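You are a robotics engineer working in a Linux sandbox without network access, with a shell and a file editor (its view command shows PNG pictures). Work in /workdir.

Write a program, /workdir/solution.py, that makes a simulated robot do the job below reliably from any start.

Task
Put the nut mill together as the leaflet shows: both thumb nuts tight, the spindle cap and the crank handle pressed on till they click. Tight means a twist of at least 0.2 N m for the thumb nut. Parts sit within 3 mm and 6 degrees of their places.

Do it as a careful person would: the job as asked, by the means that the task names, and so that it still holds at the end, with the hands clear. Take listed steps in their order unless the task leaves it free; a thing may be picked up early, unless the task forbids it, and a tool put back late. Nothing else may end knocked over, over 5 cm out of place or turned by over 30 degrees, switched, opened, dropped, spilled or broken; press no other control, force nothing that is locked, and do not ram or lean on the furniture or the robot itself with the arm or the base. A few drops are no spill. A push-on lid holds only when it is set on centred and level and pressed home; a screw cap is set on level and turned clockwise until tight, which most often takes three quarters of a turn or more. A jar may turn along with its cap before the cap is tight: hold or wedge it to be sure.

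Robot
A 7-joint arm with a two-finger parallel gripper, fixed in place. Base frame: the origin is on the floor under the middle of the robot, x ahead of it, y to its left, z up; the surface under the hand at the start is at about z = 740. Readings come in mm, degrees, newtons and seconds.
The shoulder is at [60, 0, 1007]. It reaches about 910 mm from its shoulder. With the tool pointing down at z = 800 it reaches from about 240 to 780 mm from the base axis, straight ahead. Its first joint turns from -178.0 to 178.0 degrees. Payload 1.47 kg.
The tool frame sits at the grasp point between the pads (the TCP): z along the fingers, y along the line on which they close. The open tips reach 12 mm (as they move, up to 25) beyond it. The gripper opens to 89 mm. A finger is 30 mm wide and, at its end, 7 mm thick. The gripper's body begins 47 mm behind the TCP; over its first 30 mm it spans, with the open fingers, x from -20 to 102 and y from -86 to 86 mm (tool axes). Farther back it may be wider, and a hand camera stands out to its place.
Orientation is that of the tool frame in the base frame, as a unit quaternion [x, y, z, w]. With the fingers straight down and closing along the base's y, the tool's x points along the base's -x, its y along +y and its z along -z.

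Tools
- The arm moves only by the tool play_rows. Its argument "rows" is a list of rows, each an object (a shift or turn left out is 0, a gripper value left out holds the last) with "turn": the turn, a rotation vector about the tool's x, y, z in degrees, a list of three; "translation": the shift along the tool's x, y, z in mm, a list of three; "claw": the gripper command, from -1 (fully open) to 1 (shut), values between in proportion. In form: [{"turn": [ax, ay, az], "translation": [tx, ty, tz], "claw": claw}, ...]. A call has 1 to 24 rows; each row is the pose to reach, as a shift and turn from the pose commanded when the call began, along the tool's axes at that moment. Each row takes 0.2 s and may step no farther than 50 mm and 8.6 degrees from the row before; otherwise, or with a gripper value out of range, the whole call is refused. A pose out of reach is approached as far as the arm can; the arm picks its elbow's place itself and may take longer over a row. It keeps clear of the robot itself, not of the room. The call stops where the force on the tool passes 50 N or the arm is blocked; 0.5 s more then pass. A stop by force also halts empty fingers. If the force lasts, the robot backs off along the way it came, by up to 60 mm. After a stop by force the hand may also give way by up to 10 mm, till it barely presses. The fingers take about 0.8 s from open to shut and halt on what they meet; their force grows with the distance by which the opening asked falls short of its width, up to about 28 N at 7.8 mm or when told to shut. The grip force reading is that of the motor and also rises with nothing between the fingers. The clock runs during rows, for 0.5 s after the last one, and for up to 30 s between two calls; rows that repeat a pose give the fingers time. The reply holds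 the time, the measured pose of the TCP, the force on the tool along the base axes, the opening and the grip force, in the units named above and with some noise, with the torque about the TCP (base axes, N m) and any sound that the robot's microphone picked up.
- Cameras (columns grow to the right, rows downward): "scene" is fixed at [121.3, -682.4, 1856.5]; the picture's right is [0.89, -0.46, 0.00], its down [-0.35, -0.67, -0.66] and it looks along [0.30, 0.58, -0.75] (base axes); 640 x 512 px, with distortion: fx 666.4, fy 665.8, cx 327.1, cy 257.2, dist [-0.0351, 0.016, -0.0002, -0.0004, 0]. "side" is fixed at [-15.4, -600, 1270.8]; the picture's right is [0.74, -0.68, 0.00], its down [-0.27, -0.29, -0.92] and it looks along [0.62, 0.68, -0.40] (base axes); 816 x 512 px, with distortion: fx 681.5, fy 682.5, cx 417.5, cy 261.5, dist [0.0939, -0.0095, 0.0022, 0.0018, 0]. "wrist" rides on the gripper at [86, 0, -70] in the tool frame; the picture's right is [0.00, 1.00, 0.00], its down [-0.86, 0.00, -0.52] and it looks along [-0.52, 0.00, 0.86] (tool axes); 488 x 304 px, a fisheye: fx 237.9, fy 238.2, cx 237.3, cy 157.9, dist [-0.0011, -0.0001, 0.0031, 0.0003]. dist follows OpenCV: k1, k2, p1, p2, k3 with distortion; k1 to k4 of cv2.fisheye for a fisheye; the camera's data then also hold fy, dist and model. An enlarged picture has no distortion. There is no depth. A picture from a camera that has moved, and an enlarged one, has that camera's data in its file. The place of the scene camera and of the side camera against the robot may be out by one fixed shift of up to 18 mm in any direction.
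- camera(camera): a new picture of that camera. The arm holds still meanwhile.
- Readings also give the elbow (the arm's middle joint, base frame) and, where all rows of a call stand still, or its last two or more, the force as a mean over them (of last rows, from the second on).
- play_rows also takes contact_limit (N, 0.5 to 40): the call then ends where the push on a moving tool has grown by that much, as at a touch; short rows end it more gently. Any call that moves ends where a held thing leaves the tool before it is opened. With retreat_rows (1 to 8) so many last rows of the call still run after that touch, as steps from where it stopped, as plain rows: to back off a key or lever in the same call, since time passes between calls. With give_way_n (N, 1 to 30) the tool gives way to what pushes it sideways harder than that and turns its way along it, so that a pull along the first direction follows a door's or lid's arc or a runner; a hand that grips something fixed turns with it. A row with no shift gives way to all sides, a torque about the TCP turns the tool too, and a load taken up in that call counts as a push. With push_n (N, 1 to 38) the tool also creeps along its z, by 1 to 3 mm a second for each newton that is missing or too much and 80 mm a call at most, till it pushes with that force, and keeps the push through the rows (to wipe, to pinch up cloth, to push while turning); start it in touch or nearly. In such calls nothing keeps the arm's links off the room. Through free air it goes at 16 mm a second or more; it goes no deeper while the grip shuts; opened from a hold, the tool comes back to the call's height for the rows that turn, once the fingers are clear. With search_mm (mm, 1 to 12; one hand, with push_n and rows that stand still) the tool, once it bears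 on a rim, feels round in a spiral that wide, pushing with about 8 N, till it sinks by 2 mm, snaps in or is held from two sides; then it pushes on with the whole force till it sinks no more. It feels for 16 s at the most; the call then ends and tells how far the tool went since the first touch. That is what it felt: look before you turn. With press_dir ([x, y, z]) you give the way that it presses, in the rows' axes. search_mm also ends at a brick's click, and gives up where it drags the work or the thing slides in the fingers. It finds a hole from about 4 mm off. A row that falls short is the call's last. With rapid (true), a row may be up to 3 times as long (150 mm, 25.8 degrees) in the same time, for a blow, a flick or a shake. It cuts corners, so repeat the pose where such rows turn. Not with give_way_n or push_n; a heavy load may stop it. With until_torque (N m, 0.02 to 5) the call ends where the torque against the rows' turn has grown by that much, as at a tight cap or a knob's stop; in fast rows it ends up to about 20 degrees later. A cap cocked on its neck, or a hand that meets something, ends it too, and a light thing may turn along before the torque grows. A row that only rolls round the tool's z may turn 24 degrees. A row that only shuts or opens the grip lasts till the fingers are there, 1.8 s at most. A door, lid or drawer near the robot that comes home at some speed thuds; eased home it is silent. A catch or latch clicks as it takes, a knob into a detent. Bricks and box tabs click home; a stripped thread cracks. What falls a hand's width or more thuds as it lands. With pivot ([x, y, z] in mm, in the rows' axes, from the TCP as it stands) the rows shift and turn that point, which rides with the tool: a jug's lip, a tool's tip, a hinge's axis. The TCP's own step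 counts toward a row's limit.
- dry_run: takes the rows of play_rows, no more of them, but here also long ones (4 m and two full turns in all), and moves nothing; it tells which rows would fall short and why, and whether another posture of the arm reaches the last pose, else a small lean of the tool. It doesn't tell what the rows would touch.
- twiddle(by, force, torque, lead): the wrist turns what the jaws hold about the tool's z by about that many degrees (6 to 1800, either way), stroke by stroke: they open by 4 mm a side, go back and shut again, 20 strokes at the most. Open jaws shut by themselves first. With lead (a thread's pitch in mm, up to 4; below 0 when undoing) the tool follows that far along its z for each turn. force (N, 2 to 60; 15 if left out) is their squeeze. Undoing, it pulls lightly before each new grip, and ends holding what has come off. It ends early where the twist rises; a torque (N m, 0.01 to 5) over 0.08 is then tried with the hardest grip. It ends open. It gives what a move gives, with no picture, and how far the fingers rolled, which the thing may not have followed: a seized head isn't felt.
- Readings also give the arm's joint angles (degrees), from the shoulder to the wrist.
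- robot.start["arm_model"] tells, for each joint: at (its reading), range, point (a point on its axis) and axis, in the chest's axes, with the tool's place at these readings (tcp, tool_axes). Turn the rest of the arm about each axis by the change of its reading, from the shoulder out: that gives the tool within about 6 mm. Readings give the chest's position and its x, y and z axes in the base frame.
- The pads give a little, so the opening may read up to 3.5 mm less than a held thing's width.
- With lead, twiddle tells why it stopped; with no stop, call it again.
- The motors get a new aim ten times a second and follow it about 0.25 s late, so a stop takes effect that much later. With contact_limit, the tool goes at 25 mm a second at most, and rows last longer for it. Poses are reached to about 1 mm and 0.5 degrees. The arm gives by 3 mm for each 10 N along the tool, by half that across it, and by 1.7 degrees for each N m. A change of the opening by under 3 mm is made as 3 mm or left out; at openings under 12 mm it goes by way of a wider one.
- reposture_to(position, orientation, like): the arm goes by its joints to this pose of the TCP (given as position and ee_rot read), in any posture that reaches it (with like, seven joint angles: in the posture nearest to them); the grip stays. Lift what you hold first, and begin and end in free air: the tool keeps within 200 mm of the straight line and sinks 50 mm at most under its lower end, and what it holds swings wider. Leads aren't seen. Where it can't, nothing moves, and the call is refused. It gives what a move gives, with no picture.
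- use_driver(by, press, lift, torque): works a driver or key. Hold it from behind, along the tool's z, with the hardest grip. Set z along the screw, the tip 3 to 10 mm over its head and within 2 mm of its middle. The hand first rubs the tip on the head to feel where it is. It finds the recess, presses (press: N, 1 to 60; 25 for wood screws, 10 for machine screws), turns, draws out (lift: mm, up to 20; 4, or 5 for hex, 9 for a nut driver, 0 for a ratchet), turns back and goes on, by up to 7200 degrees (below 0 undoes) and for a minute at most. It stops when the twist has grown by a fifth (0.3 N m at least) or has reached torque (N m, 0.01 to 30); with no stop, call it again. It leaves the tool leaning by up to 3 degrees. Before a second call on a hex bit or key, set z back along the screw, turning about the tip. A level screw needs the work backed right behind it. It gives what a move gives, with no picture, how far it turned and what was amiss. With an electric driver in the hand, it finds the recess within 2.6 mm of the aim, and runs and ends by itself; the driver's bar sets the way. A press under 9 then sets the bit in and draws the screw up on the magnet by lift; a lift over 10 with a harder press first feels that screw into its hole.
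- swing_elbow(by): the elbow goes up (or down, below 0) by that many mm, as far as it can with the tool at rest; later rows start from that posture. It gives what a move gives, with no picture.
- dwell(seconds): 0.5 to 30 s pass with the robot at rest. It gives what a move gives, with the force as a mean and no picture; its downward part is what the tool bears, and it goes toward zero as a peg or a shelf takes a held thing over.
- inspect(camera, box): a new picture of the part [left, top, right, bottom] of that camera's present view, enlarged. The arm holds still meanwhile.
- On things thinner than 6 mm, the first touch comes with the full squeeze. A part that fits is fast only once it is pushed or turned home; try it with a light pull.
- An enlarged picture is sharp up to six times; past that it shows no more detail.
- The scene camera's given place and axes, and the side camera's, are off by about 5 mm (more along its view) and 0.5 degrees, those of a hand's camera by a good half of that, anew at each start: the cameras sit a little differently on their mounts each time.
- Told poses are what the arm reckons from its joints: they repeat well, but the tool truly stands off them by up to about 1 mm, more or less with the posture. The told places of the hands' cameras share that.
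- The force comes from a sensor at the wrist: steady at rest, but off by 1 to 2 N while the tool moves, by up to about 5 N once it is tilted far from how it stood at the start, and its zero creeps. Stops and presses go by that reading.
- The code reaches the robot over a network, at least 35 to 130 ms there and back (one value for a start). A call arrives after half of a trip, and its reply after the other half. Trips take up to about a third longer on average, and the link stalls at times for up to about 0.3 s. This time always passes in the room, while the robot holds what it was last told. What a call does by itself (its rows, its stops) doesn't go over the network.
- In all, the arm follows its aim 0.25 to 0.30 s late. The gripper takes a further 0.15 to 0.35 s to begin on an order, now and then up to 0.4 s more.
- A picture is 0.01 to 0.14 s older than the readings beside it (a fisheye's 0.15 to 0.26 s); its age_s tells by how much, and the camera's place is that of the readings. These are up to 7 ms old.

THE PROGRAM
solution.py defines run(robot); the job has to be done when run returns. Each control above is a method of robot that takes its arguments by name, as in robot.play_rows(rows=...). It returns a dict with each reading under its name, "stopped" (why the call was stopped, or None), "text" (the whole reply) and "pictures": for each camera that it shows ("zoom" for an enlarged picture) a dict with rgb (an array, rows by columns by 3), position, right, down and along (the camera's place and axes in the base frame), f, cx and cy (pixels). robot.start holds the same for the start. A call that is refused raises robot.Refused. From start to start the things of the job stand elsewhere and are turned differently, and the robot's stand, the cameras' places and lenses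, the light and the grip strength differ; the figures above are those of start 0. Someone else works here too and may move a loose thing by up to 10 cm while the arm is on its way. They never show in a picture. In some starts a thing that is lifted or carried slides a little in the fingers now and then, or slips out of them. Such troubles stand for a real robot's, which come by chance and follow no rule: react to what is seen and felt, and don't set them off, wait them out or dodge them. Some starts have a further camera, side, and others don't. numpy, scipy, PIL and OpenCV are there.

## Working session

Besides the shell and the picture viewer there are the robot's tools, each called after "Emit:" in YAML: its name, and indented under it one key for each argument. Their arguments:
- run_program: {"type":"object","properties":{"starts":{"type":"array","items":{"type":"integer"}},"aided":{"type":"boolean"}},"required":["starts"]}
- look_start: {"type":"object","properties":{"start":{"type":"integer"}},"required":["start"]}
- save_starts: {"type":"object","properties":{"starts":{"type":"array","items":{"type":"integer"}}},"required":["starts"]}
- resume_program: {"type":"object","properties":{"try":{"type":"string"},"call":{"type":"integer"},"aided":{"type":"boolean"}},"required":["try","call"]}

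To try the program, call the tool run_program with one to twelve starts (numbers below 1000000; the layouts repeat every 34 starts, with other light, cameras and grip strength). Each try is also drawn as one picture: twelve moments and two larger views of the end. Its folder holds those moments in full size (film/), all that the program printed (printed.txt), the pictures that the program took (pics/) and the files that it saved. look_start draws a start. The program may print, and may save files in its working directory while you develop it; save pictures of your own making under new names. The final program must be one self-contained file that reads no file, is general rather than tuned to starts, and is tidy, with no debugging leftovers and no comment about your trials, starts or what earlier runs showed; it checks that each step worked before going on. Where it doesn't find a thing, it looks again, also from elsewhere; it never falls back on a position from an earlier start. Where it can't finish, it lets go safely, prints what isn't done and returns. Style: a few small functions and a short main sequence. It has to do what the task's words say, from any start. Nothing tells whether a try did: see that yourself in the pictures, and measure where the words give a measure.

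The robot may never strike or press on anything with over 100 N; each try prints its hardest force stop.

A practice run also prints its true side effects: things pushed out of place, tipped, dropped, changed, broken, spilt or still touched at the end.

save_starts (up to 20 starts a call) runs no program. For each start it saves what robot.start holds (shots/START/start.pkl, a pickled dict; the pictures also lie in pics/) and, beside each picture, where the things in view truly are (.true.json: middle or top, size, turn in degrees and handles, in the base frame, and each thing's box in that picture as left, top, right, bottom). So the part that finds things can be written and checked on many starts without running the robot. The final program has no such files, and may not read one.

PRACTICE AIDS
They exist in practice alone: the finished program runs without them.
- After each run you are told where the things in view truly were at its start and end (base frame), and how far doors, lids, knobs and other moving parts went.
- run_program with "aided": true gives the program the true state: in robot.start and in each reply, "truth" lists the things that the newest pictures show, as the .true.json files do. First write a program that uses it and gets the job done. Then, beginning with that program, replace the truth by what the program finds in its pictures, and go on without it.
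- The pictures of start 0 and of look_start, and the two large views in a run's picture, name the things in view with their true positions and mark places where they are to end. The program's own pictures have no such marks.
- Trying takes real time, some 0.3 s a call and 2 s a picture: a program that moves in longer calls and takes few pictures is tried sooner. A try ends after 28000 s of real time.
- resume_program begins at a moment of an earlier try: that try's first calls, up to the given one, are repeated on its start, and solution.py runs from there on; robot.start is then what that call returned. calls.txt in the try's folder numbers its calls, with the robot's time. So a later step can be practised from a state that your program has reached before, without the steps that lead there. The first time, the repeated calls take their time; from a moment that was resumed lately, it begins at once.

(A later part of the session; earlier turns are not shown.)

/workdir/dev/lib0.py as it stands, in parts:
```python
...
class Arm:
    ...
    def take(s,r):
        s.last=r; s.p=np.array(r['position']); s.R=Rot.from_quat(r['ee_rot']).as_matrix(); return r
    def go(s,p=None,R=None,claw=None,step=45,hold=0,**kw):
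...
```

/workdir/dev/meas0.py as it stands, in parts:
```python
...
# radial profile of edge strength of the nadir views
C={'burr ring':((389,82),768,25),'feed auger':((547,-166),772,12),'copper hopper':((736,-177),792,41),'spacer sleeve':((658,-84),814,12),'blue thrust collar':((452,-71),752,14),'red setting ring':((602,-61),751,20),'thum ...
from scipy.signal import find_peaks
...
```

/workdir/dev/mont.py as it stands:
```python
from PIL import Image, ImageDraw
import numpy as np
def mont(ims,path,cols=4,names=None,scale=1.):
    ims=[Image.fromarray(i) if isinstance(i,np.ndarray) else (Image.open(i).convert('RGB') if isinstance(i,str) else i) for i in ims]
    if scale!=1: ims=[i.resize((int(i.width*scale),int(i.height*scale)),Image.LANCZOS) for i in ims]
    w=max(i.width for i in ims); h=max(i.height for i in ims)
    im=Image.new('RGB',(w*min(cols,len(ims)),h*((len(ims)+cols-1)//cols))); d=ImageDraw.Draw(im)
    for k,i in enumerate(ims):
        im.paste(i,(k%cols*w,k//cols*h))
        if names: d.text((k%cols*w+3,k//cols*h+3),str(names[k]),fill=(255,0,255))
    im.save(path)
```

```bash
cd /workdir; mkdir -p src; cat > src/a_geom.py <<'E'
"""Puts the nut mill together, guided by edge models of its parts in the wrist camera."""
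import itertools

import cv2
import numpy as np
from scipy.spatial import ConvexHull
from scipy.spatial.transform import Rotation

TABLE = 740.0
UP = np.array([0.0, 0.0, 1.0])


# ---------------------------------------------------------------- poses (4 x 4; mm, degrees)

def frame(position=(0, 0, 0), turn=(0, 0, 0)):
    pose = np.eye(4)
    pose[:3, :3] = Rotation.from_rotvec(turn, degrees=True).as_matrix()
    pose[:3, 3] = position
    return pose


def flat(x=0.0, y=0.0, z=0.0, yaw=0.0):
    return frame((x, y, z), (0, 0, yaw))


def inv(pose):
    return np.linalg.inv(pose)


def apply(pose, points):
    return np.asarray(points, float) @ pose[:3, :3].T + pose[:3, 3]


def turn_of(pose):
    return Rotation.from_matrix(pose[:3, :3]).as_rotvec(degrees=True)


def yaw_of(pose):
    return np.degrees(np.arctan2(pose[1, 0], pose[0, 0]))


def tilt_of(pose):
    return np.degrees(np.arccos(np.clip(pose[2, 2], -1, 1)))


def bearing(point):
    return np.degrees(np.arctan2(point[1], point[0]))


def wrap(angle, period=360):
    return (angle + period / 2) % period - period / 2


def norm(vectors):
    return np.linalg.norm(vectors, axis=-1)


def hand_pose(position, heading, lean=0.0):
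    """Fingers down, camera side towards heading and raised by lean."""
    return flat(*position, heading) @ frame(turn=(0, -lean, 0)) @ frame(turn=(180, 0, 0))


# ---------------------------------------------------------------- shapes

class Shape:
    """Convex pieces that hide and obstruct, with the edges and outlines that a camera sees of them."""

    def __init__(self):
        self.hulls, self.cones = [], []
        self.edges = np.zeros((0, 6))
        self.skin = np.zeros((0, 3))
        self.tags = []

    def line(self, a, b):
        a, b = np.array(a, float), np.array(b, float)
        n = max(2, int(norm(b - a) / 2.5))
        points = a + np.outer((np.arange(n) + 0.5) / n, b - a)
        self.edges = np.r_[self.edges, np.c_[points, np.tile((b - a) / norm(b - a), (n, 1))]]
        self.tags += [('line', tuple(a.tolist()), tuple(b.tolist()))] * n
        return self

    def circle(self, radius, z, x=0.0, y=0.0):
        angle = np.linspace(0, 2 * np.pi, int(np.clip(4 * radius, 20, 80)), endpoint=False)
        c, s, o = np.cos(angle), np.sin(angle), 0 * angle
        self.edges = np.r_[self.edges, np.c_[x + radius * c, y + radius * s, z + o, -s, c, o]]
        self.tags += [('circle', radius, z, x, y)] * len(c)
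        return self

    def solid(self, corners):
        self.hulls.append(np.unique(ConvexHull(corners).equations.round(5), axis=0))
        return self

    def box(self, xs, ys, zs, drawn=True):
        corners = np.array(list(itertools.product(xs, ys, zs)), float)
        for a, b in itertools.combinations(corners, 2):
            if np.count_nonzero(a != b) == 1:
                self.skin = np.r_[self.skin, np.linspace(a, b, int(norm(b - a) / 5) + 2)]
                if drawn:
                    self.line(a, b)
        return self.solid(corners)

    def lathe(self, profile, x=0.0, y=0.0):
        """A convex body of revolution from (radius, z) pairs."""
        angle = np.linspace(0, 2 * np.pi, 16, endpoint=False)

        def ring(r, z):
            return np.c_[x + r * np.cos(angle), y + r * np.sin(angle), z + 0 * angle]

        for low, high in zip(profile, profile[1:]):
            if high[1] - low[1] > 3:
                self.cones.append((x, y, *low, *high))
            for r, z in np.linspace(low, high, int((high[1] - low[1]) / 6) + 2):
                self.skin = np.r_[self.skin, ring(r, z)[::1 if r > 7 else 4]]
        return self.solid(np.concatenate([ring(*p) for p in profile]))

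    def turned(self, profile, x=0.0, y=0.0):
        for radius, z in profile:
            self.circle(radius, z, x, y)
        return self.lathe(profile, x, y)

    def tube(self, radius, height, bore, chamfer=0.8):
        self.circle(bore, height - chamfer).circle(bore + chamfer, height)
        return self.turned([(radius, 0.5), (radius, height - chamfer), (radius - chamfer, height)])

    def outline(self, eye):
        """Edge points with tangents, including the flanks of round pieces as seen from eye."""
        rows = [self.edges]
        self.cone_tags = []
        for x, y, r0, z0, r1, z1 in self.cones:
            slope = (r1 - r0) / (z1 - z0)
            cosine = (r0 + slope * (eye[2] - z0)) / np.hypot(eye[0] - x, eye[1] - y)
            for side in (-1, 1) if abs(cosine) < 0.9 else ():
                angle = np.arctan2(eye[1] - y, eye[0] - x) + side * np.arccos(cosine)
                along = np.array([slope * np.cos(angle), slope * np.sin(angle), 1])
                foot = np.array([x + r0 * np.cos(angle), y + r0 * np.sin(angle), z0])
                n = int(np.clip((z1 - z0) / 1.5, 3, 30))
                points = foot + np.outer((np.arange(n) + 0.5) / n * (z1 - z0), along)
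                rows.append(np.c_[points, np.tile(along / norm(along), (n, 1))])
                self.cone_tags += [('cone', x, y, r0, z0, r1, z1)] * n
        return np.concatenate(rows)

    def hides(self, points, eye, margin):
        """Which points lie behind the shape, grown by margin, as seen from eye."""
        hidden = np.zeros(len(points), bool)
        for planes in self.hulls:
            start = points @ planes[:, :3].T + planes[:, 3] - margin
            rate = (eye - points) @ planes[:, :3].T + 1e-9
            cross = -start / rate
            enter = np.where(rate < 0, cross, 0).max(1).clip(0)
            hidden |= enter < np.where(rate > 0, cross, 1).min(1).clip(None, 1)
        return hidden

    def distance(self, points):
        return np.min([(points @ h[:, :3].T + h[:, 3]).max(1) for h in self.hulls], 0)


E
cat > src/b_shapes.py <<'E'
def tip_reach(opening):
    """How far the finger tips stand beyond the TCP."""
    return np.sqrt(55 ** 2 - (opening / 2 - 9.5) ** 2) - 30


def gripper_shape(opening):
    shape, tip, pad = Shape(), tip_reach(opening), opening / 2
    for side in (-1, 1):
        shape.box((-16, 16), (side * pad, side * (pad + 7)), (tip - 40, tip), False)
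        shape.box((-9, 9), (side * (pad + 7), side * (pad + 14)), (tip - 40, tip - 8), False)
        shape.box((-16, 16), (side * (pad + 2), side * (pad + 18)), (tip - 55, tip - 39), False)
        shape.box((-16, 16), (side * 12, side * (pad + 18)), (-50, tip - 52), False)
        shape.box((-8, 8), (side * (pad + 16), side * (53 + 0.75 * pad)), (-75, tip - 52), False)
    shape.box((-25, 25), (-52, 52), (-80, -47), False).box((-38, 38), (-52, 52), (-230, -80), False)
    shape.box((-59, -34), (-17, 17), (-121, -81), False)
    return shape


def camera_shape():
    return Shape().box((76, 112), (-15, 15), (-102, -64), False).box((38, 76), (-6, 6), (-130, -92), False)


STUD, STUD_TOP, WALL_TOP, FLOOR = 50.0, 170.0, 62.0, 10.0


def base_shape():
    shape = Shape().box((-66, 66), (-66, 66), (0, FLOOR)).box((-42, 42), (42, 52), (FLOOR, WALL_TOP))
    for side in (-1, 1):
        shape.box((side * 42, side * 58), (-52, 52), (FLOOR, WALL_TOP))
        shape.turned([(4, WALL_TOP), (4, STUD_TOP - 1.5), (2.6, STUD_TOP)], side * STUD)
    return shape


def cup_shape():
    shape = Shape().box((-40, 40), (-48, 48), (0, 48)).box((-8, 8), (-66, -48), (16, 32), False)
    corners = [(-36, -44, 48), (36, -44, 48), (36, 44, 48), (-36, 44, 48)]
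    for a, b in zip(corners, corners[1:] + corners[:1]):
        shape.line(a, b)
    return shape


def deck_shape():
    shape = Shape().box((-58, 58), (-52, 52), (0, 6)).circle(4.8, 6, -STUD).circle(4.8, 6, STUD)
    return shape.circle(22.4, 20.2).circle(23.3, 21).turned([(27, 6), (27, 20.2), (26.2, 21)])


def bridge_shape():
    return Shape().box((-64, 64), (-14, 14), (0, 8)).circle(5.6, 8).circle(4.8, 8, -STUD).circle(4.8, 8, STUD)


PIN = 68.0


def crank_shape():
    shape = Shape().tube(10.5, 14, 5.4).box((10, 75), (-6.5, 6.5), (0, 7))
    return shape.turned([(4, 7), (4, 32), (2.8, 33)], PIN)


def spindle_shape():
    shape = Shape().lathe([(4, 0), (4, 6)]).turned([(14.5, 6), (14.5, 10), (8, 34)])
    return shape.turned([(5, 34), (5, 130.5), (3.5, 132)])


SHAPES = {
    "base": base_shape(), "cup": cup_shape(), "deck": deck_shape(), "bridge": bridge_shape(),
    "crank": crank_shape(), "spindle": spindle_shape(),
    "burr ring": Shape().tube(22, 28, 16, 1.2),
    "auger": Shape().circle(5.5, 32).turned([(9.5, 0), (9.5, 32)]),
    "hopper": Shape().circle(34.8, 52).turned([(26, 0), (26, 18)]).turned([(26, 18), (36, 38), (38, 52)]),
    "sleeve": Shape().tube(9.4, 74, 4.5),
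    "nut": Shape().tube(13.4, 14, 4.3),
    "collar": Shape().tube(12, 12, 5.4),
    "red ring": Shape().tube(18, 11, 5.4),
    "cap": Shape().turned([(11, 0), (11, 14), (5, 18)]),
    "handle": Shape().turned([(11.5, 0), (11.5, 28)]).turned([(11, 28), (13, 36), (11.5, 42), (4, 46)]),
}


E
cat > src/c_fit.py <<'E'
# ---------------------------------------------------------------- measuring in pictures

class Thing:
    def __init__(self, kind, pose, shape=None):
        self.kind, self.pose, self.shape = kind, pose, shape or SHAPES[kind]

    @property
    def place(self):
        return self.pose[:3, 3]


def camera_pose(picture):
    pose = np.eye(4)
    axes = np.array([picture["right"], picture["down"], picture["along"]]).T
    pose[:3, :3] = Rotation.from_matrix(axes).as_matrix()
    pose[:3, 3] = picture["position"]
    return pose


def edge_field(image, blur):
    """Edge direction as a doubled angle, of length near 1 on any clear edge."""
    image = cv2.GaussianBlur(image, (0, 0), 0.7)
    gx, gy = (cv2.Sobel(image, -1, *order, scale=1 / 8) for order in ((1, 0), (0, 1)))
    xx, yy, xy = (gx * gx).sum(2), (gy * gy).sum(2), (gx * gy).sum(2)
    field = np.dstack([xx - yy, 2 * xy]) / (xx + yy + 0.035 ** 2)[..., None]
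    return cv2.GaussianBlur(field, (0, 0), blur)


def sample(image, pixels):
    grid = pixels.reshape(len(pixels), -1, 2).astype(np.float32)
    values = cv2.remap(image, grid, None, cv2.INTER_LINEAR, borderMode=cv2.BORDER_REPLICATE)
    return values.reshape(*pixels.shape[:-1], -1)


class View:
    """An enlarged wrist picture. mount is the camera's pose on the tool, shared by all views."""

    def __init__(self, picture, tool, mount, opening):
        self.tool, self.mount, self.fingers = tool, mount, gripper_shape(opening)
        self.focal, self.centre = picture["f"], np.array([picture["cx"], picture["cy"]])
        self.image = np.log(picture["rgb"].astype(np.float32) + 20)
        self.smooth = cv2.GaussianBlur(self.image, (0, 0), 0.8)

    @property
    def camera(self):
        return self.tool @ self.mount

    def pixels(self, points):
        local = apply(inv(self.camera), points)
        return local[..., :2] / local[..., 2:].clip(1) * self.focal + self.centre

    def scale(self, point):
        """Pixels per mm at that point."""
        return self.focal / max(apply(inv(self.camera), point)[2], 1)

    def sees(self, points, others=()):
        pixels = self.pixels(points)
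        seen = ((pixels > 3) & (pixels < np.array(self.image.shape[1::-1]) - 4)).all(1)
        for shape, pose in [(self.fingers, self.tool)] + [(t.shape, t.pose) for t in others]:
            back = inv(pose)
            seen[seen] = ~shape.hides(apply(back, points[seen]), apply(back, self.camera[:3, 3]), 1.0)
        return seen

    def edges(self, thing, others=()):
        """The thing's visible edge points and tangents, in its own frame."""
        eye = apply(inv(thing.pose), self.camera[:3, 3])
        rows = thing.shape.outline(eye)
        tags = np.array(thing.shape.tags + thing.shape.cone_tags + [None], object)[:-1]
        keep = ~thing.shape.hides(rows[:, :3], eye, -0.25) & self.sees(apply(thing.pose, rows[:, :3]), [t for t in others if t is not thing])
        self.tags = tags[keep]
        return rows[keep]

    def normals(self, pose, rows):
        pixels = self.pixels(apply(pose, rows[:, :3]))
        along = self.pixels(apply(pose, rows[:, :3] + 0.1 * rows[:, 3:])) - pixels
        return pixels, along[:, ::-1] * (1, -1) / (norm(along)[:, None] + 1e-9)

    def gaps(self, pixels, normals, reach):
        """Signed distance along each normal to the best picture edge within reach, and its weight."""
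        steps = np.arange(-np.ceil(reach) - 1.5, np.ceil(reach) + 2, 0.5)
        line = pixels[:, None] + steps[:, None] * normals[:, None]
        along = (normals[:, ::-1] * (1, -1))[:, None]
        profile = sum(sample(self.smooth, line + k * along) for k in (-1.5, 0, 1.5)) / 3
        slope = norm(profile[:, 2:] - profile[:, :-2])
        left, mid, right = slope[:, :-2], slope[:, 1:-1], slope[:, 2:]
        offsets = steps[2:-2] + 0.25 * (left - right) / np.minimum(left + right - 2 * mid, -1e-9)
        worth = (mid >= left) * (mid > right) * mid ** 2 / (mid ** 2 + 0.03 ** 2)
        pick = np.arange(len(pixels)), (worth * mid ** 0.3 * np.exp(-(steps[2:-2] / reach) ** 2)).argmax(1)
        return offsets[pick] * (worth[pick] > 0), worth[pick]


def twist_rows(points, directions):
    """How a shift and turn (degrees) of the points moves them along the directions."""
    return np.c_[directions, np.radians(np.cross(points, directions))]


ON_TABLE = (30, 30, 1e-3, 1e-4, 1e-4, 30)


def refine(things, views, others=(), slack=ON_TABLE, reaches=(2, 1.2, 0.8, 0.5, 0.4), calibrate=False):
    """Fits the things' poses, and if asked the camera mount, to the picture edges.

    slack is how far each shift and turn is expected to be off. Returns the share of edge points met."""
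    spread = np.r_[(5, 5, 5, 1, 1, 1) if calibrate else [1e-5] * 6, np.tile(slack, len(things))]
    total = np.zeros(len(spread))
    for reach in reaches:
        matrix, vector, met, seen = np.diag(spread ** -2.0), -total * spread ** -2.0, 0, 0
        for view, (k, thing) in itertools.product(views, enumerate(things)):
            rows = view.edges(thing, others)
            if len(rows) < 8:
                continue
            pixels, normals = view.normals(thing.pose, rows)
            width = max(reach * view.scale(thing.place), 1.5)
            gaps, worth = view.gaps(pixels, normals, width)
            into = inv(view.camera) @ thing.pose
            local = apply(into, rows[:, :3])
            pull = np.c_[normals, -(normals * local[:, :2]).sum(1) / local[:, 2]] * view.focal / local[:, 2:]
            slopes = np.zeros((len(rows), len(spread)))
            slopes[:, :6] = -twist_rows(local, pull)
            slopes[:, 6 * k + 6:6 * k + 12] = twist_rows(rows[:, :3], pull @ into[:3, :3])
            weight = worth / (1 + (2 * gaps / width) ** 2) / width ** 2
            matrix += slopes.T @ (slopes * weight[:, None])
            vector += slopes.T @ (gaps * weight)
            met, seen = met + (worth * (abs(gaps) < width)).sum(), seen + len(rows)
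        step = np.linalg.solve(matrix, vector)
        total += step
        views[0].mount[:] = views[0].mount @ frame(step[:3], step[3:6])
        for thing, change in zip(things, step[6:].reshape(-1, 6)):
            thing.pose = thing.pose @ frame(change[:3], change[3:])
    return met / max(seen, 30)


def snap(thing, views, shifts, others=(), blur=1.0):
    """Moves the thing by the best of the shifts (poses in its own frame); returns how well its edges agree."""
    score, count = np.zeros(len(shifts)), 0
    for view in views:
        rows = view.edges(thing, others)
        rows = rows[::len(rows) // 250 + 1]
        if len(rows) < 8:
            continue
        shrink = min(1.0, 1.2 / (blur * view.scale(thing.place)))
        small = cv2.resize(view.image, None, fx=shrink, fy=shrink, interpolation=cv2.INTER_AREA)
        nx, ny = view.normals(thing.pose, rows)[1].T
        poses = thing.pose @ shifts
        points = rows[:, :3] @ poses[:, :3, :3].transpose(0, 2, 1) + poses[:, None, :3, 3]
        found = sample(edge_field(small, 0.8), (view.pixels(points) + 0.5) * shrink - 0.5)
        score += found[..., 0] @ (nx * nx - ny * ny) + found[..., 1] @ (2 * nx * ny)
        count += len(rows)
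    if count:
        thing.pose = thing.pose @ shifts[score.argmax()]
    return score.max() / max(count, 30)


def shift_grid(reach, step, yaws=(0,)):
    line = np.arange(-reach, reach + step / 2, step)
    shifts = np.repeat([flat(yaw=yaw) for yaw in yaws], len(line) ** 2, 0)
    shifts[:, :2, 3] = np.tile(list(itertools.product(line, line)), (len(yaws), 1))
    return shifts


E
cat > dev/dv.py <<'E'
import sys,pickle,glob,json; sys.path.insert(0,'/workdir/dev')
from mont import *
import numpy as np
np.set_printoptions(precision=2, suppress=True, linewidth=200)
for f in sorted(glob.glob('/workdir/src/[a-y]_*.py')): exec(compile(open(f).read(),f,'exec'))
NAMES={'nut mill base':'base','meal cup':'cup','mill deck':'deck','burr ring':'burr ring','burr spindle':'spindle','feed auger':'auger','copper hopper':'hopper','spacer sleeve':'sleeve','mill bridge':'bridge','blue thrust collar':'collar','red setting ring':'red ring','mill crank':'crank','thumb nut':'nut','spindle cap':'cap','handle':'handle'}
def from_truth(t):
    k=NAMES[t['name']]; off={'cup':(0,9,0),'crank':(-32.3,0,0)}.get(k,(0,0,0))
    return Thing(k,flat(t['centre'][0],t['centre'][1],t['foot_top_z'][0],t['yaw'])@frame(off))
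def read_pose(r):
    T=np.eye(4); T[:3,:3]=Rotation.from_quat(r['ee_rot']).as_matrix(); T[:3,3]=r['position']; return T
def overlay(view,things,others=(),up=2):
    im=np.clip(np.exp(view.image)-20,0,255).astype(np.uint8); im=cv2.resize(im,None,fx=up,fy=up,interpolation=cv2.INTER_CUBIC)
    for t in things:
        rows=view.edges(t,others)
        if len(rows):
            for u,v in (view.pixels(apply(t.pose,rows[:,:3]))+0.5)*up-0.5: cv2.circle(im,(int(round(u)),int(round(v))),1,(255,0,255),-1)
    return im
def residuals(things,views,others=(),reach=0.6,show=True):
    import collections
    D=collections.defaultdict(list)
    for v in views:
        for t in things:
            rows=v.edges(t,others); tags=v.tags
            if len(rows)<4: continue
            px,n=v.normals(t.pose,rows); g,w=v.gaps(px,n,max(reach*v.scale(t.place),1.5))
            def sl(d): return ((v.pixels(apply(t.pose,rows[:,:3]+0.1*d))-px)*n).sum(1)*10
            out=np.zeros((len(rows),3))
            for i,(r,tag) in enumerate(zip(rows,tags)):
                if tag[0]=='circle': out[i,:2]=r[:2]-tag[3:5]
                elif tag[0]=='cone': out[i,:2]=r[:2]-tag[1:3]
                elif abs(r[5])>.5: out[i,0]=np.sign(r[0])
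                else:
                    out[i,:2]=np.abs([r[4],r[3]])*np.sign(r[:2])
            out/=norm(out)[:,None]+1e-9
            a,b=sl(out),sl(np.array([0,0,1.]))
            for i,tag in enumerate(tags): D[(t.kind,tag)].append((a[i],b[i],g[i],w[i],v.scale(t.place)))
    for k,l in D.items():
        a,b,g,w,s=np.array(l).T; A=np.c_[a,b]/s[:,None]; g=g/s; x=np.zeros(2)
        for it in range(8):
            W=w/(1+((g-A@x)/(0.5 if it<2 else 0.15))**2); x=np.linalg.solve(A.T@(A*W[:,None])+np.diag([.02,.05]),A.T@(g*W))
        if len(l)>=10: print(k,'n',len(l),'w %.2f'%w.mean(),'dr %.2f dz %.2f'%tuple(x),'mad %.2f'%np.median(abs(g-A@x)))
E
cat > dev/meas1.py <<'E'
from dv import *
o=pickle.load(open('runs/005_start0/out.pkl','rb'))[8:]
s=pickle.load(open('shots/0/start.pkl','rb'))
told=inv(read_pose(s))@camera_pose(s['pictures']['wrist']); mount=told.copy()
T=[from_truth(t) for t in json.load(open('shots/0/pics/000_scene.true.json'))['things']]
T.append(Thing('handle',flat(474,-16,740)))
views=[View(p,camera_pose(p)@inv(told),mount,89) for n,p,r in o]
mount[:3,3]+=(-1,-3,0)
for i,t in enumerate(T):
    pass
good=[i for i,t in enumerate(T) if t.kind in('burr ring','collar','red ring','nut','sleeve')]
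# per-view snaps, then solve mount
from scipy.optimize import least_squares
obs=[]
for i in good:
    for v in views[2*i:2*i+2]:
        t=Thing(T[i].kind,T[i].pose.copy()); sc=snap(t,[v],shift_grid(8,0.5),blur=0.6); q=refine([t],[v],reaches=(.8,.5,.4))
        top=[0,0,t.shape.edges[:,2].max()]; obs.append((v,apply(T[i].pose,top),v.pixels(apply(t.pose,top))))
m0=mount.copy()
def res(x):
    mount[:]=m0@frame(x[:3],x[3:]); return np.concatenate([(v.pixels(X)-u)/v.scale(X) for v,X,u in obs])
x=least_squares(res,np.zeros(6)).x; print(res(x)); print(mount[:3,3],told[:3,3],turn_of(inv(told)@mount))
print(refine([T[i] for i in good],[v for i in good for v in views[2*i:2*i+2]],T,calibrate=True,reaches=(1,1,.6,.6,.4,.4)))
print(mount[:3,3],turn_of(inv(told)@mount))
for i,t in enumerate(T):
    p0=t.pose.copy()
    snap(t,views[2*i:2*i+2],shift_grid(8,0.5),T,blur=0.6)
    q=refine([t],views[2*i:2*i+2],T); print(t.kind,t.place,t.place-p0[:3,3],round(yaw_of(t.pose),1),round(q,2))
pickle.dump((mount,[t.pose for t in T]),open('/tmp/m0.pkl','wb'))
ids=[0,1,2,4,6,12,15,16]
mont([overlay(views[2*i+j],[T[i]],T,1) for i in ids for j in (0,1)],'/tmp/a.png',4,None,0.9)
E
python3 dev/meas1.py
```

```text
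[-0.09 -0.26 -0.76 -0.05 -1.15  0.25  1.14 -0.21 -0.43  0.21  0.51 -0.01  0.79  0.79 -1.8   0.55  0.36  0.64  1.51 -0.61 -0.03 -0.23 -0.86  0.06  0.52 -1.49  0.28  0.35]
[ 79.73  -2.05 -65.43] [ 84.9   -1.73 -69.7 ] [ 0.22 -0.73 -0.56]
0.6902454
[ 83.32  -3.3  -69.99] [ 0.19 -0.25 -0.01]
base [518.07 127.45 740.  ] [ 2.07 -1.55  0.  ] -90.7 0.64
cup [462.63 321.7  740.  ] [ 4.07 -1.08 -0.  ] -71.9 0.57
deck [676.66 299.27 740.  ] [ 1.66 -1.73  0.  ] -90.3 0.76
burr ring [390.3   80.47 740.  ] [0.   0.01 0.  ] -139.0 0.79
spindle [719.55 192.53 747.  ] [ 1.55 -1.47 -0.  ] -88.0 0.7
auger [ 549.16 -167.45  740.  ] [ 2.16 -1.45 -0.  ] -84.0 0.6
hopper [ 736.66 -178.91  740.  ] [ 0.66 -1.91 -0.  ] -127.0 0.68
sleeve [659.14 -86.44 740.  ] [-0.21 -0.85 -0.  ] -66.0 0.92
sleeve [727.38 -27.56 740.  ] [-0.01 -0.03 -0.  ] -116.0 0.84
bridge [673.9   77.94 740.  ] [ 0.9  -2.06 -0.  ] -85.3 0.77
collar [454.21 -72.74 740.  ] [ 0.55 -0.33  0.  ] 178.0 0.78
red ring [603.33 -62.75 740.  ] [-0.08 -0.29  0.  ] 143.0 0.76
crank [526.88 -59.88 740.  ] [ 0.81 -2.82  0.  ] 83.1 0.6
nut [424.99 -24.83 740.  ] [ 0.06 -0.03  0.  ] 171.0 0.89
nut [385.66 149.13 740.  ] [-0.1   0.04 -0.  ] 12.0 0.83
cap [674.02 -27.14 740.  ] [ 1.02 -2.14 -0.  ] 26.0 0.57
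handle [472.02 -18.9  740.  ] [-1.98 -2.9  -0.  ] -0.0 0.43
```

View /tmp/a.png

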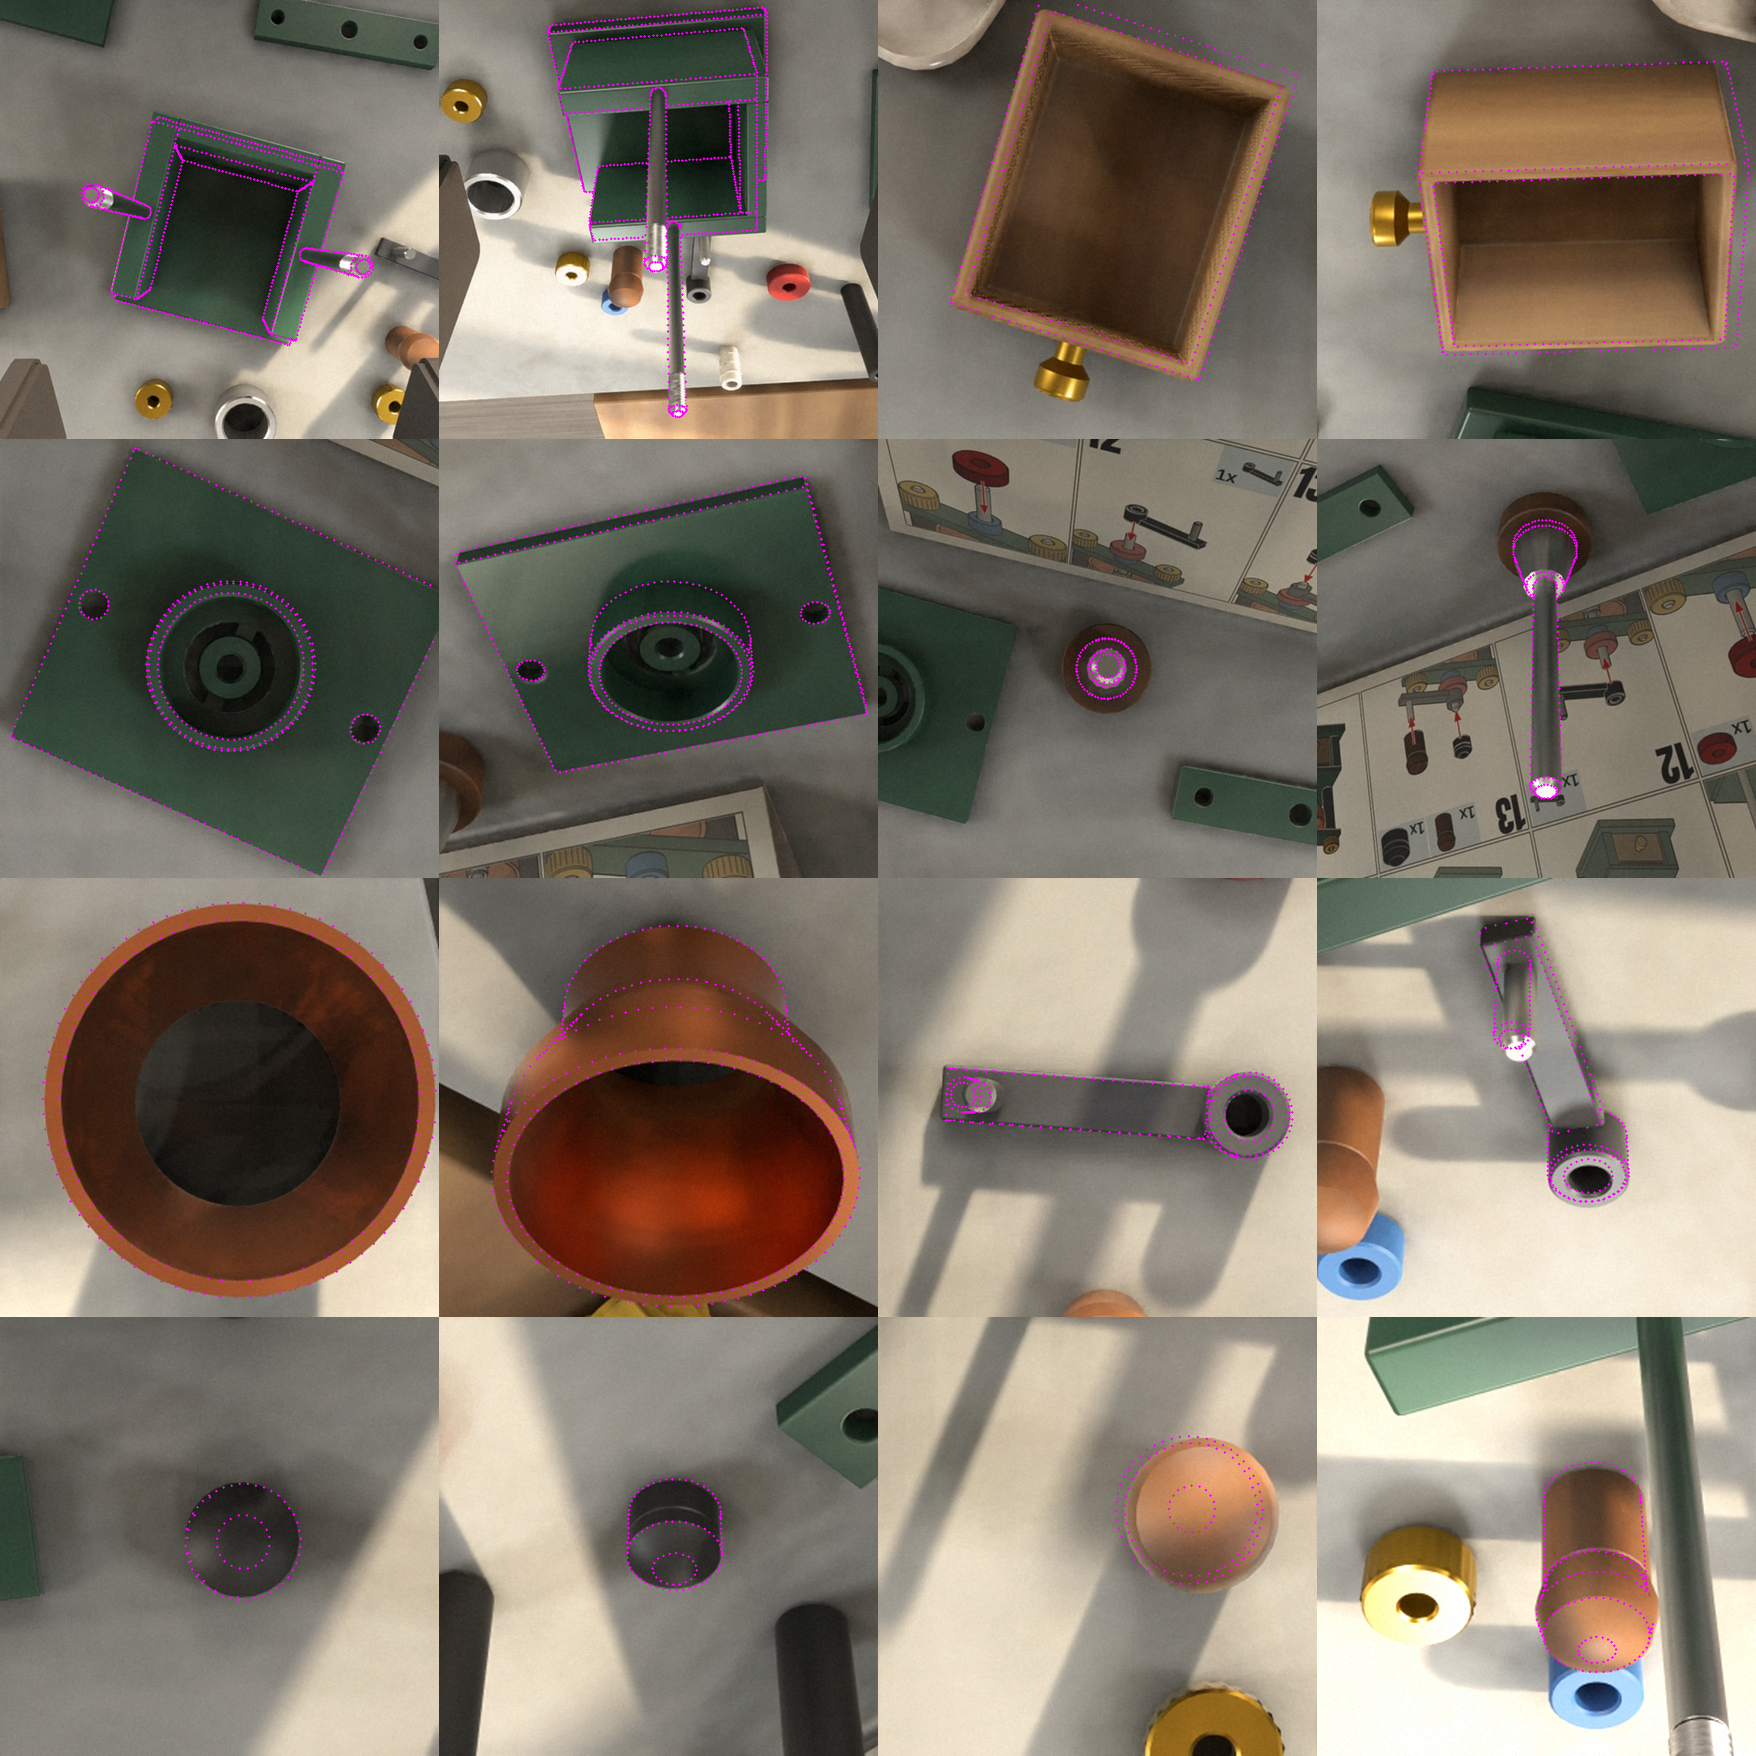

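```bash
cd /workdir; cat > dev/meas2.py <<'E'
from dv import *
o=pickle.load(open('runs/005_start0/out.pkl','rb'))[8:]
s=pickle.load(open('shots/0/start.pkl','rb'))
told=inv(read_pose(s))@camera_pose(s['pictures']['wrist']); mount,poses=pickle.load(open('/tmp/m0.pkl','rb'))
T=[from_truth(t) for t in json.load(open('shots/0/pics/000_scene.true.json'))['things']]
T.append(Thing('handle',flat(474,-16,740)))
for t,p in zip(T,poses): t.pose=p
T[16].pose=flat(471,-20.3,740)
views=[View(p,camera_pose(p)@inv(told),mount,89) for n,p,r in o]
def grid(v,P,ur,vr,res,step=5):
    U,V=np.meshgrid(np.arange(*ur,res),np.arange(vr[1],vr[0],-res))
    im=sample(np.exp(v.image)-20,v.pixels(apply(P,np.dstack([U,V,0*U])))); im=(255*(im.clip(0,255)/255)**0.7).astype(np.uint8).copy()
    for u in range(int(np.ceil(ur[0]/step)*step),int(ur[1]),step):
        for w in range(int(np.ceil(vr[0]/step)*step),int(vr[1]),step):
            x,y=int(round((u-ur[0])/res)),int(round((vr[1]-w)/res)); cv2.circle(im,(x,y),1 if (u%(2*step) or w%(2*step)) else 2,(255,0,255),-1)
        if u%(2*step)==0: cv2.putText(im,str(u),(int((u-ur[0])/res)-8,im.shape[0]-3),0,.35,(255,255,0))
    for w in range(int(np.ceil(vr[0]/step/2)*step*2),int(vr[1]),step*2): cv2.putText(im,str(w),(0,int((vr[1]-w)/res)+3),0,.35,(255,255,0))
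    return im
def side(i,ur,vr,res,off=(0,0,0)):
    v=views[2*i+1]; c=apply(T[i].pose,off); a=bearing(v.camera[:3,3]-c)
    return grid(v,flat(*c,a+90)@frame(turn=(90,0,0)),ur,vr,res)
if __name__=='__main__':
    ims=[side(16,(-30,30),(-18,57),.14),side(15,(-21,21),(-15,32),.1),side(6,(-50,50),(-30,95),.23),side(4,(-30,30),(-15,60),.14),
     grid(views[0],T[0].pose@frame((0,0,62)),(-70,70),(-70,70),.31),grid(views[2],T[1].pose@frame((0,0,48)),(-62,62),(-75,60),.28),
     grid(views[24],T[12].pose@frame((0,0,7)),(-12,80),(-45,45),.21),grid(views[3],T[1].pose@frame(turn=(0,0,90))@frame(turn=(90,0,0)),(-80,-20),(0,60),.14)]
    mont(ims,'/tmp/a.png',4)
    residuals([T[0]],views[0:2],T,3); residuals([T[12]],views[24:26],T,2); 
E
python3 dev/meas2.py
```

```text
('base', ('line', (-66.0, -66.0, 10.0), (-66.0, 66.0, 10.0))) n 55 w 0.98 dr -0.89 dz -1.00 mad 0.06
('base', ('line', (-66.0, -66.0, 10.0), (66.0, -66.0, 10.0))) n 95 w 0.98 dr -0.43 dz 1.14 mad 0.10
('base', ('line', (-66.0, 66.0, 10.0), (66.0, 66.0, 10.0))) n 104 w 0.98 dr 0.73 dz 0.45 mad 2.10
('base', ('line', (-42.0, 42.0, 10.0), (-42.0, 42.0, 62.0))) n 20 w 0.90 dr 0.30 dz -0.00 mad 0.27
('base', ('line', (-42.0, 42.0, 10.0), (42.0, 42.0, 10.0))) n 52 w 0.81 dr -0.08 dz 0.02 mad 0.86
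('base', ('line', (-42.0, 42.0, 62.0), (42.0, 42.0, 62.0))) n 66 w 0.89 dr 0.12 dz -0.21 mad 0.52
('base', ('line', (-42.0, 52.0, 62.0), (42.0, 52.0, 62.0))) n 66 w 0.29 dr -0.62 dz -0.02 mad 0.97
('base', ('line', (42.0, 42.0, 10.0), (42.0, 42.0, 62.0))) n 40 w 0.76 dr 0.43 dz -0.00 mad 0.94
('base', ('line', (-42.0, -52.0, 10.0), (-42.0, -52.0, 62.0))) n 20 w 0.90 dr 1.08 dz -0.00 mad 0.36
('base', ('line', (-42.0, -52.0, 10.0), (-42.0, 52.0, 10.0))) n 37 w 0.96 dr 0.76 dz 0.04 mad 0.07
('base', ('line', (-42.0, -52.0, 62.0), (-42.0, 52.0, 62.0))) n 79 w 0.97 dr 0.31 dz 3.37 mad 0.06
('base', ('line', (-42.0, -52.0, 62.0), (-58.0, -52.0, 62.0))) n 12 w 0.95 dr 0.81 dz -0.13 mad 0.11
('base', ('line', (-42.0, 52.0, 62.0), (-58.0, 52.0, 62.0))) n 12 w 0.37 dr -0.21 dz -0.02 mad 0.70
('base', ('line', (-58.0, -52.0, 10.0), (-58.0, -52.0, 62.0))) n 21 w 0.96 dr -1.46 dz -0.00 mad 0.17
('base', ('line', (-58.0, -52.0, 62.0), (-58.0, 52.0, 62.0))) n 79 w 0.99 dr -0.83 dz 1.48 mad 0.06
('base', ('line', (-58.0, 52.0, 10.0), (-58.0, 52.0, 62.0))) n 21 w 0.40 dr 0.58 dz 0.00 mad 1.08
('base', ('circle', 4, 62.0, -50.0, 0.0)) n 24 w 0.88 dr -0.19 dz -1.10 mad 0.58
('base', ('circle', 4, 168.5, -50.0, 0.0)) n 38 w 0.95 dr 0.07 dz -0.05 mad 0.77
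('base', ('circle', 2.6, 170.0, -50.0, 0.0)) n 40 w 0.94 dr 0.40 dz 0.02 mad 0.22
('base', ('line', (42.0, -52.0, 10.0), (42.0, -52.0, 62.0))) n 40 w 0.91 dr 0.21 dz 0.00 mad 0.22
('base', ('line', (42.0, -52.0, 10.0), (42.0, 52.0, 10.0))) n 69 w 0.95 dr -0.20 dz -0.25 mad 0.12
('base', ('line', (42.0, -52.0, 62.0), (42.0, 52.0, 62.0))) n 77 w 0.99 dr -0.38 dz 2.48 mad 0.03
('base', ('line', (42.0, -52.0, 62.0), (58.0, -52.0, 62.0))) n 12 w 0.97 dr 0.30 dz -0.36 mad 0.43
('base', ('line', (42.0, 52.0, 62.0), (58.0, 52.0, 62.0))) n 12 w 0.26 dr -0.56 dz -0.02 mad 1.54
('base', ('line', (58.0, -52.0, 62.0), (58.0, 52.0, 62.0))) n 71 w 0.96 dr -0.94 dz 3.12 mad 0.08
('base', ('circle', 4, 62.0, 50.0, 0.0)) n 24 w 0.84 dr -0.06 dz -0.08 mad 0.50
('base', ('circle', 4, 168.5, 50.0, 0.0)) n 36 w 0.92 dr -0.25 dz -0.44 mad 0.46
('base', ('circle', 2.6, 170.0, 50.0, 0.0)) n 40 w 0.94 dr 0.50 dz -0.24 mad 0.17
('base', ('cone', -50.0, 0.0, 4, 62.0, 4, 168.5)) n 120 w 0.97 dr -0.12 dz 0.00 mad 0.19
('base', ('cone', 50.0, 0.0, 4, 62.0, 4, 168.5)) n 120 w 0.96 dr -0.45 dz -0.00 mad 0.36
('base', ('line', (-66.0, -66.0, 0.0), (-66.0, 66.0, 0.0))) n 52 w 0.96 dr -0.75 dz 0.14 mad 0.06
('base', ('line', (-58.0, -52.0, 10.0), (-58.0, 52.0, 10.0))) n 41 w 0.98 dr -1.32 dz 0.27 mad 0.05
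('crank', ('circle', 6.2, 14, 0.0, 0.0)) n 48 w 0.99 dr -0.51 dz 0.68 mad 0.36
('crank', ('circle', 10.5, 0.5, 0.0, 0.0)) n 31 w 0.96 dr -0.07 dz 0.16 mad 0.16
('crank', ('circle', 10.5, 13.2, 0.0, 0.0)) n 84 w 0.98 dr -0.24 dz 1.71 mad 0.29
('crank', ('circle', 9.7, 14, 0.0, 0.0)) n 76 w 0.97 dr 0.23 dz 0.51 mad 0.20
('crank', ('line', (10.0, -6.5, 0.0), (75.0, -6.5, 0.0))) n 52 w 0.91 dr 0.05 dz 2.08 mad 0.09
('crank', ('line', (10.0, -6.5, 7.0), (75.0, -6.5, 7.0))) n 52 w 0.96 dr -0.05 dz 0.03 mad 0.06
('crank', ('line', (10.0, 6.5, 0.0), (75.0, 6.5, 0.0))) n 26 w 0.98 dr 0.19 dz 0.00 mad 0.14
('crank', ('line', (10.0, 6.5, 7.0), (75.0, 6.5, 7.0))) n 45 w 0.94 dr 0.08 dz -1.29 mad 0.17
('crank', ('line', (75.0, -6.5, 7.0), (75.0, 6.5, 7.0))) n 10 w 0.97 dr 0.79 dz 0.50 mad 0.11
('crank', ('circle', 4, 7, 68.0, 0.0)) n 24 w 0.85 dr 0.64 dz 1.20 mad 0.55
('crank', ('circle', 4, 32, 68.0, 0.0)) n 40 w 0.64 dr 0.06 dz -0.91 mad 0.60
('crank', ('circle', 2.8, 33, 68.0, 0.0)) n 40 w 0.70 dr -0.11 dz -0.44 mad 0.82
('crank', ('cone', 0.0, 0.0, 10.5, 0.5, 10.5, 13.2)) n 32 w 0.97 dr -0.08 dz 0.00 mad 0.12
('crank', ('cone', 68.0, 0.0, 4, 7, 4, 32)) n 64 w 0.86 dr -0.32 dz 0.00 mad 0.59
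```

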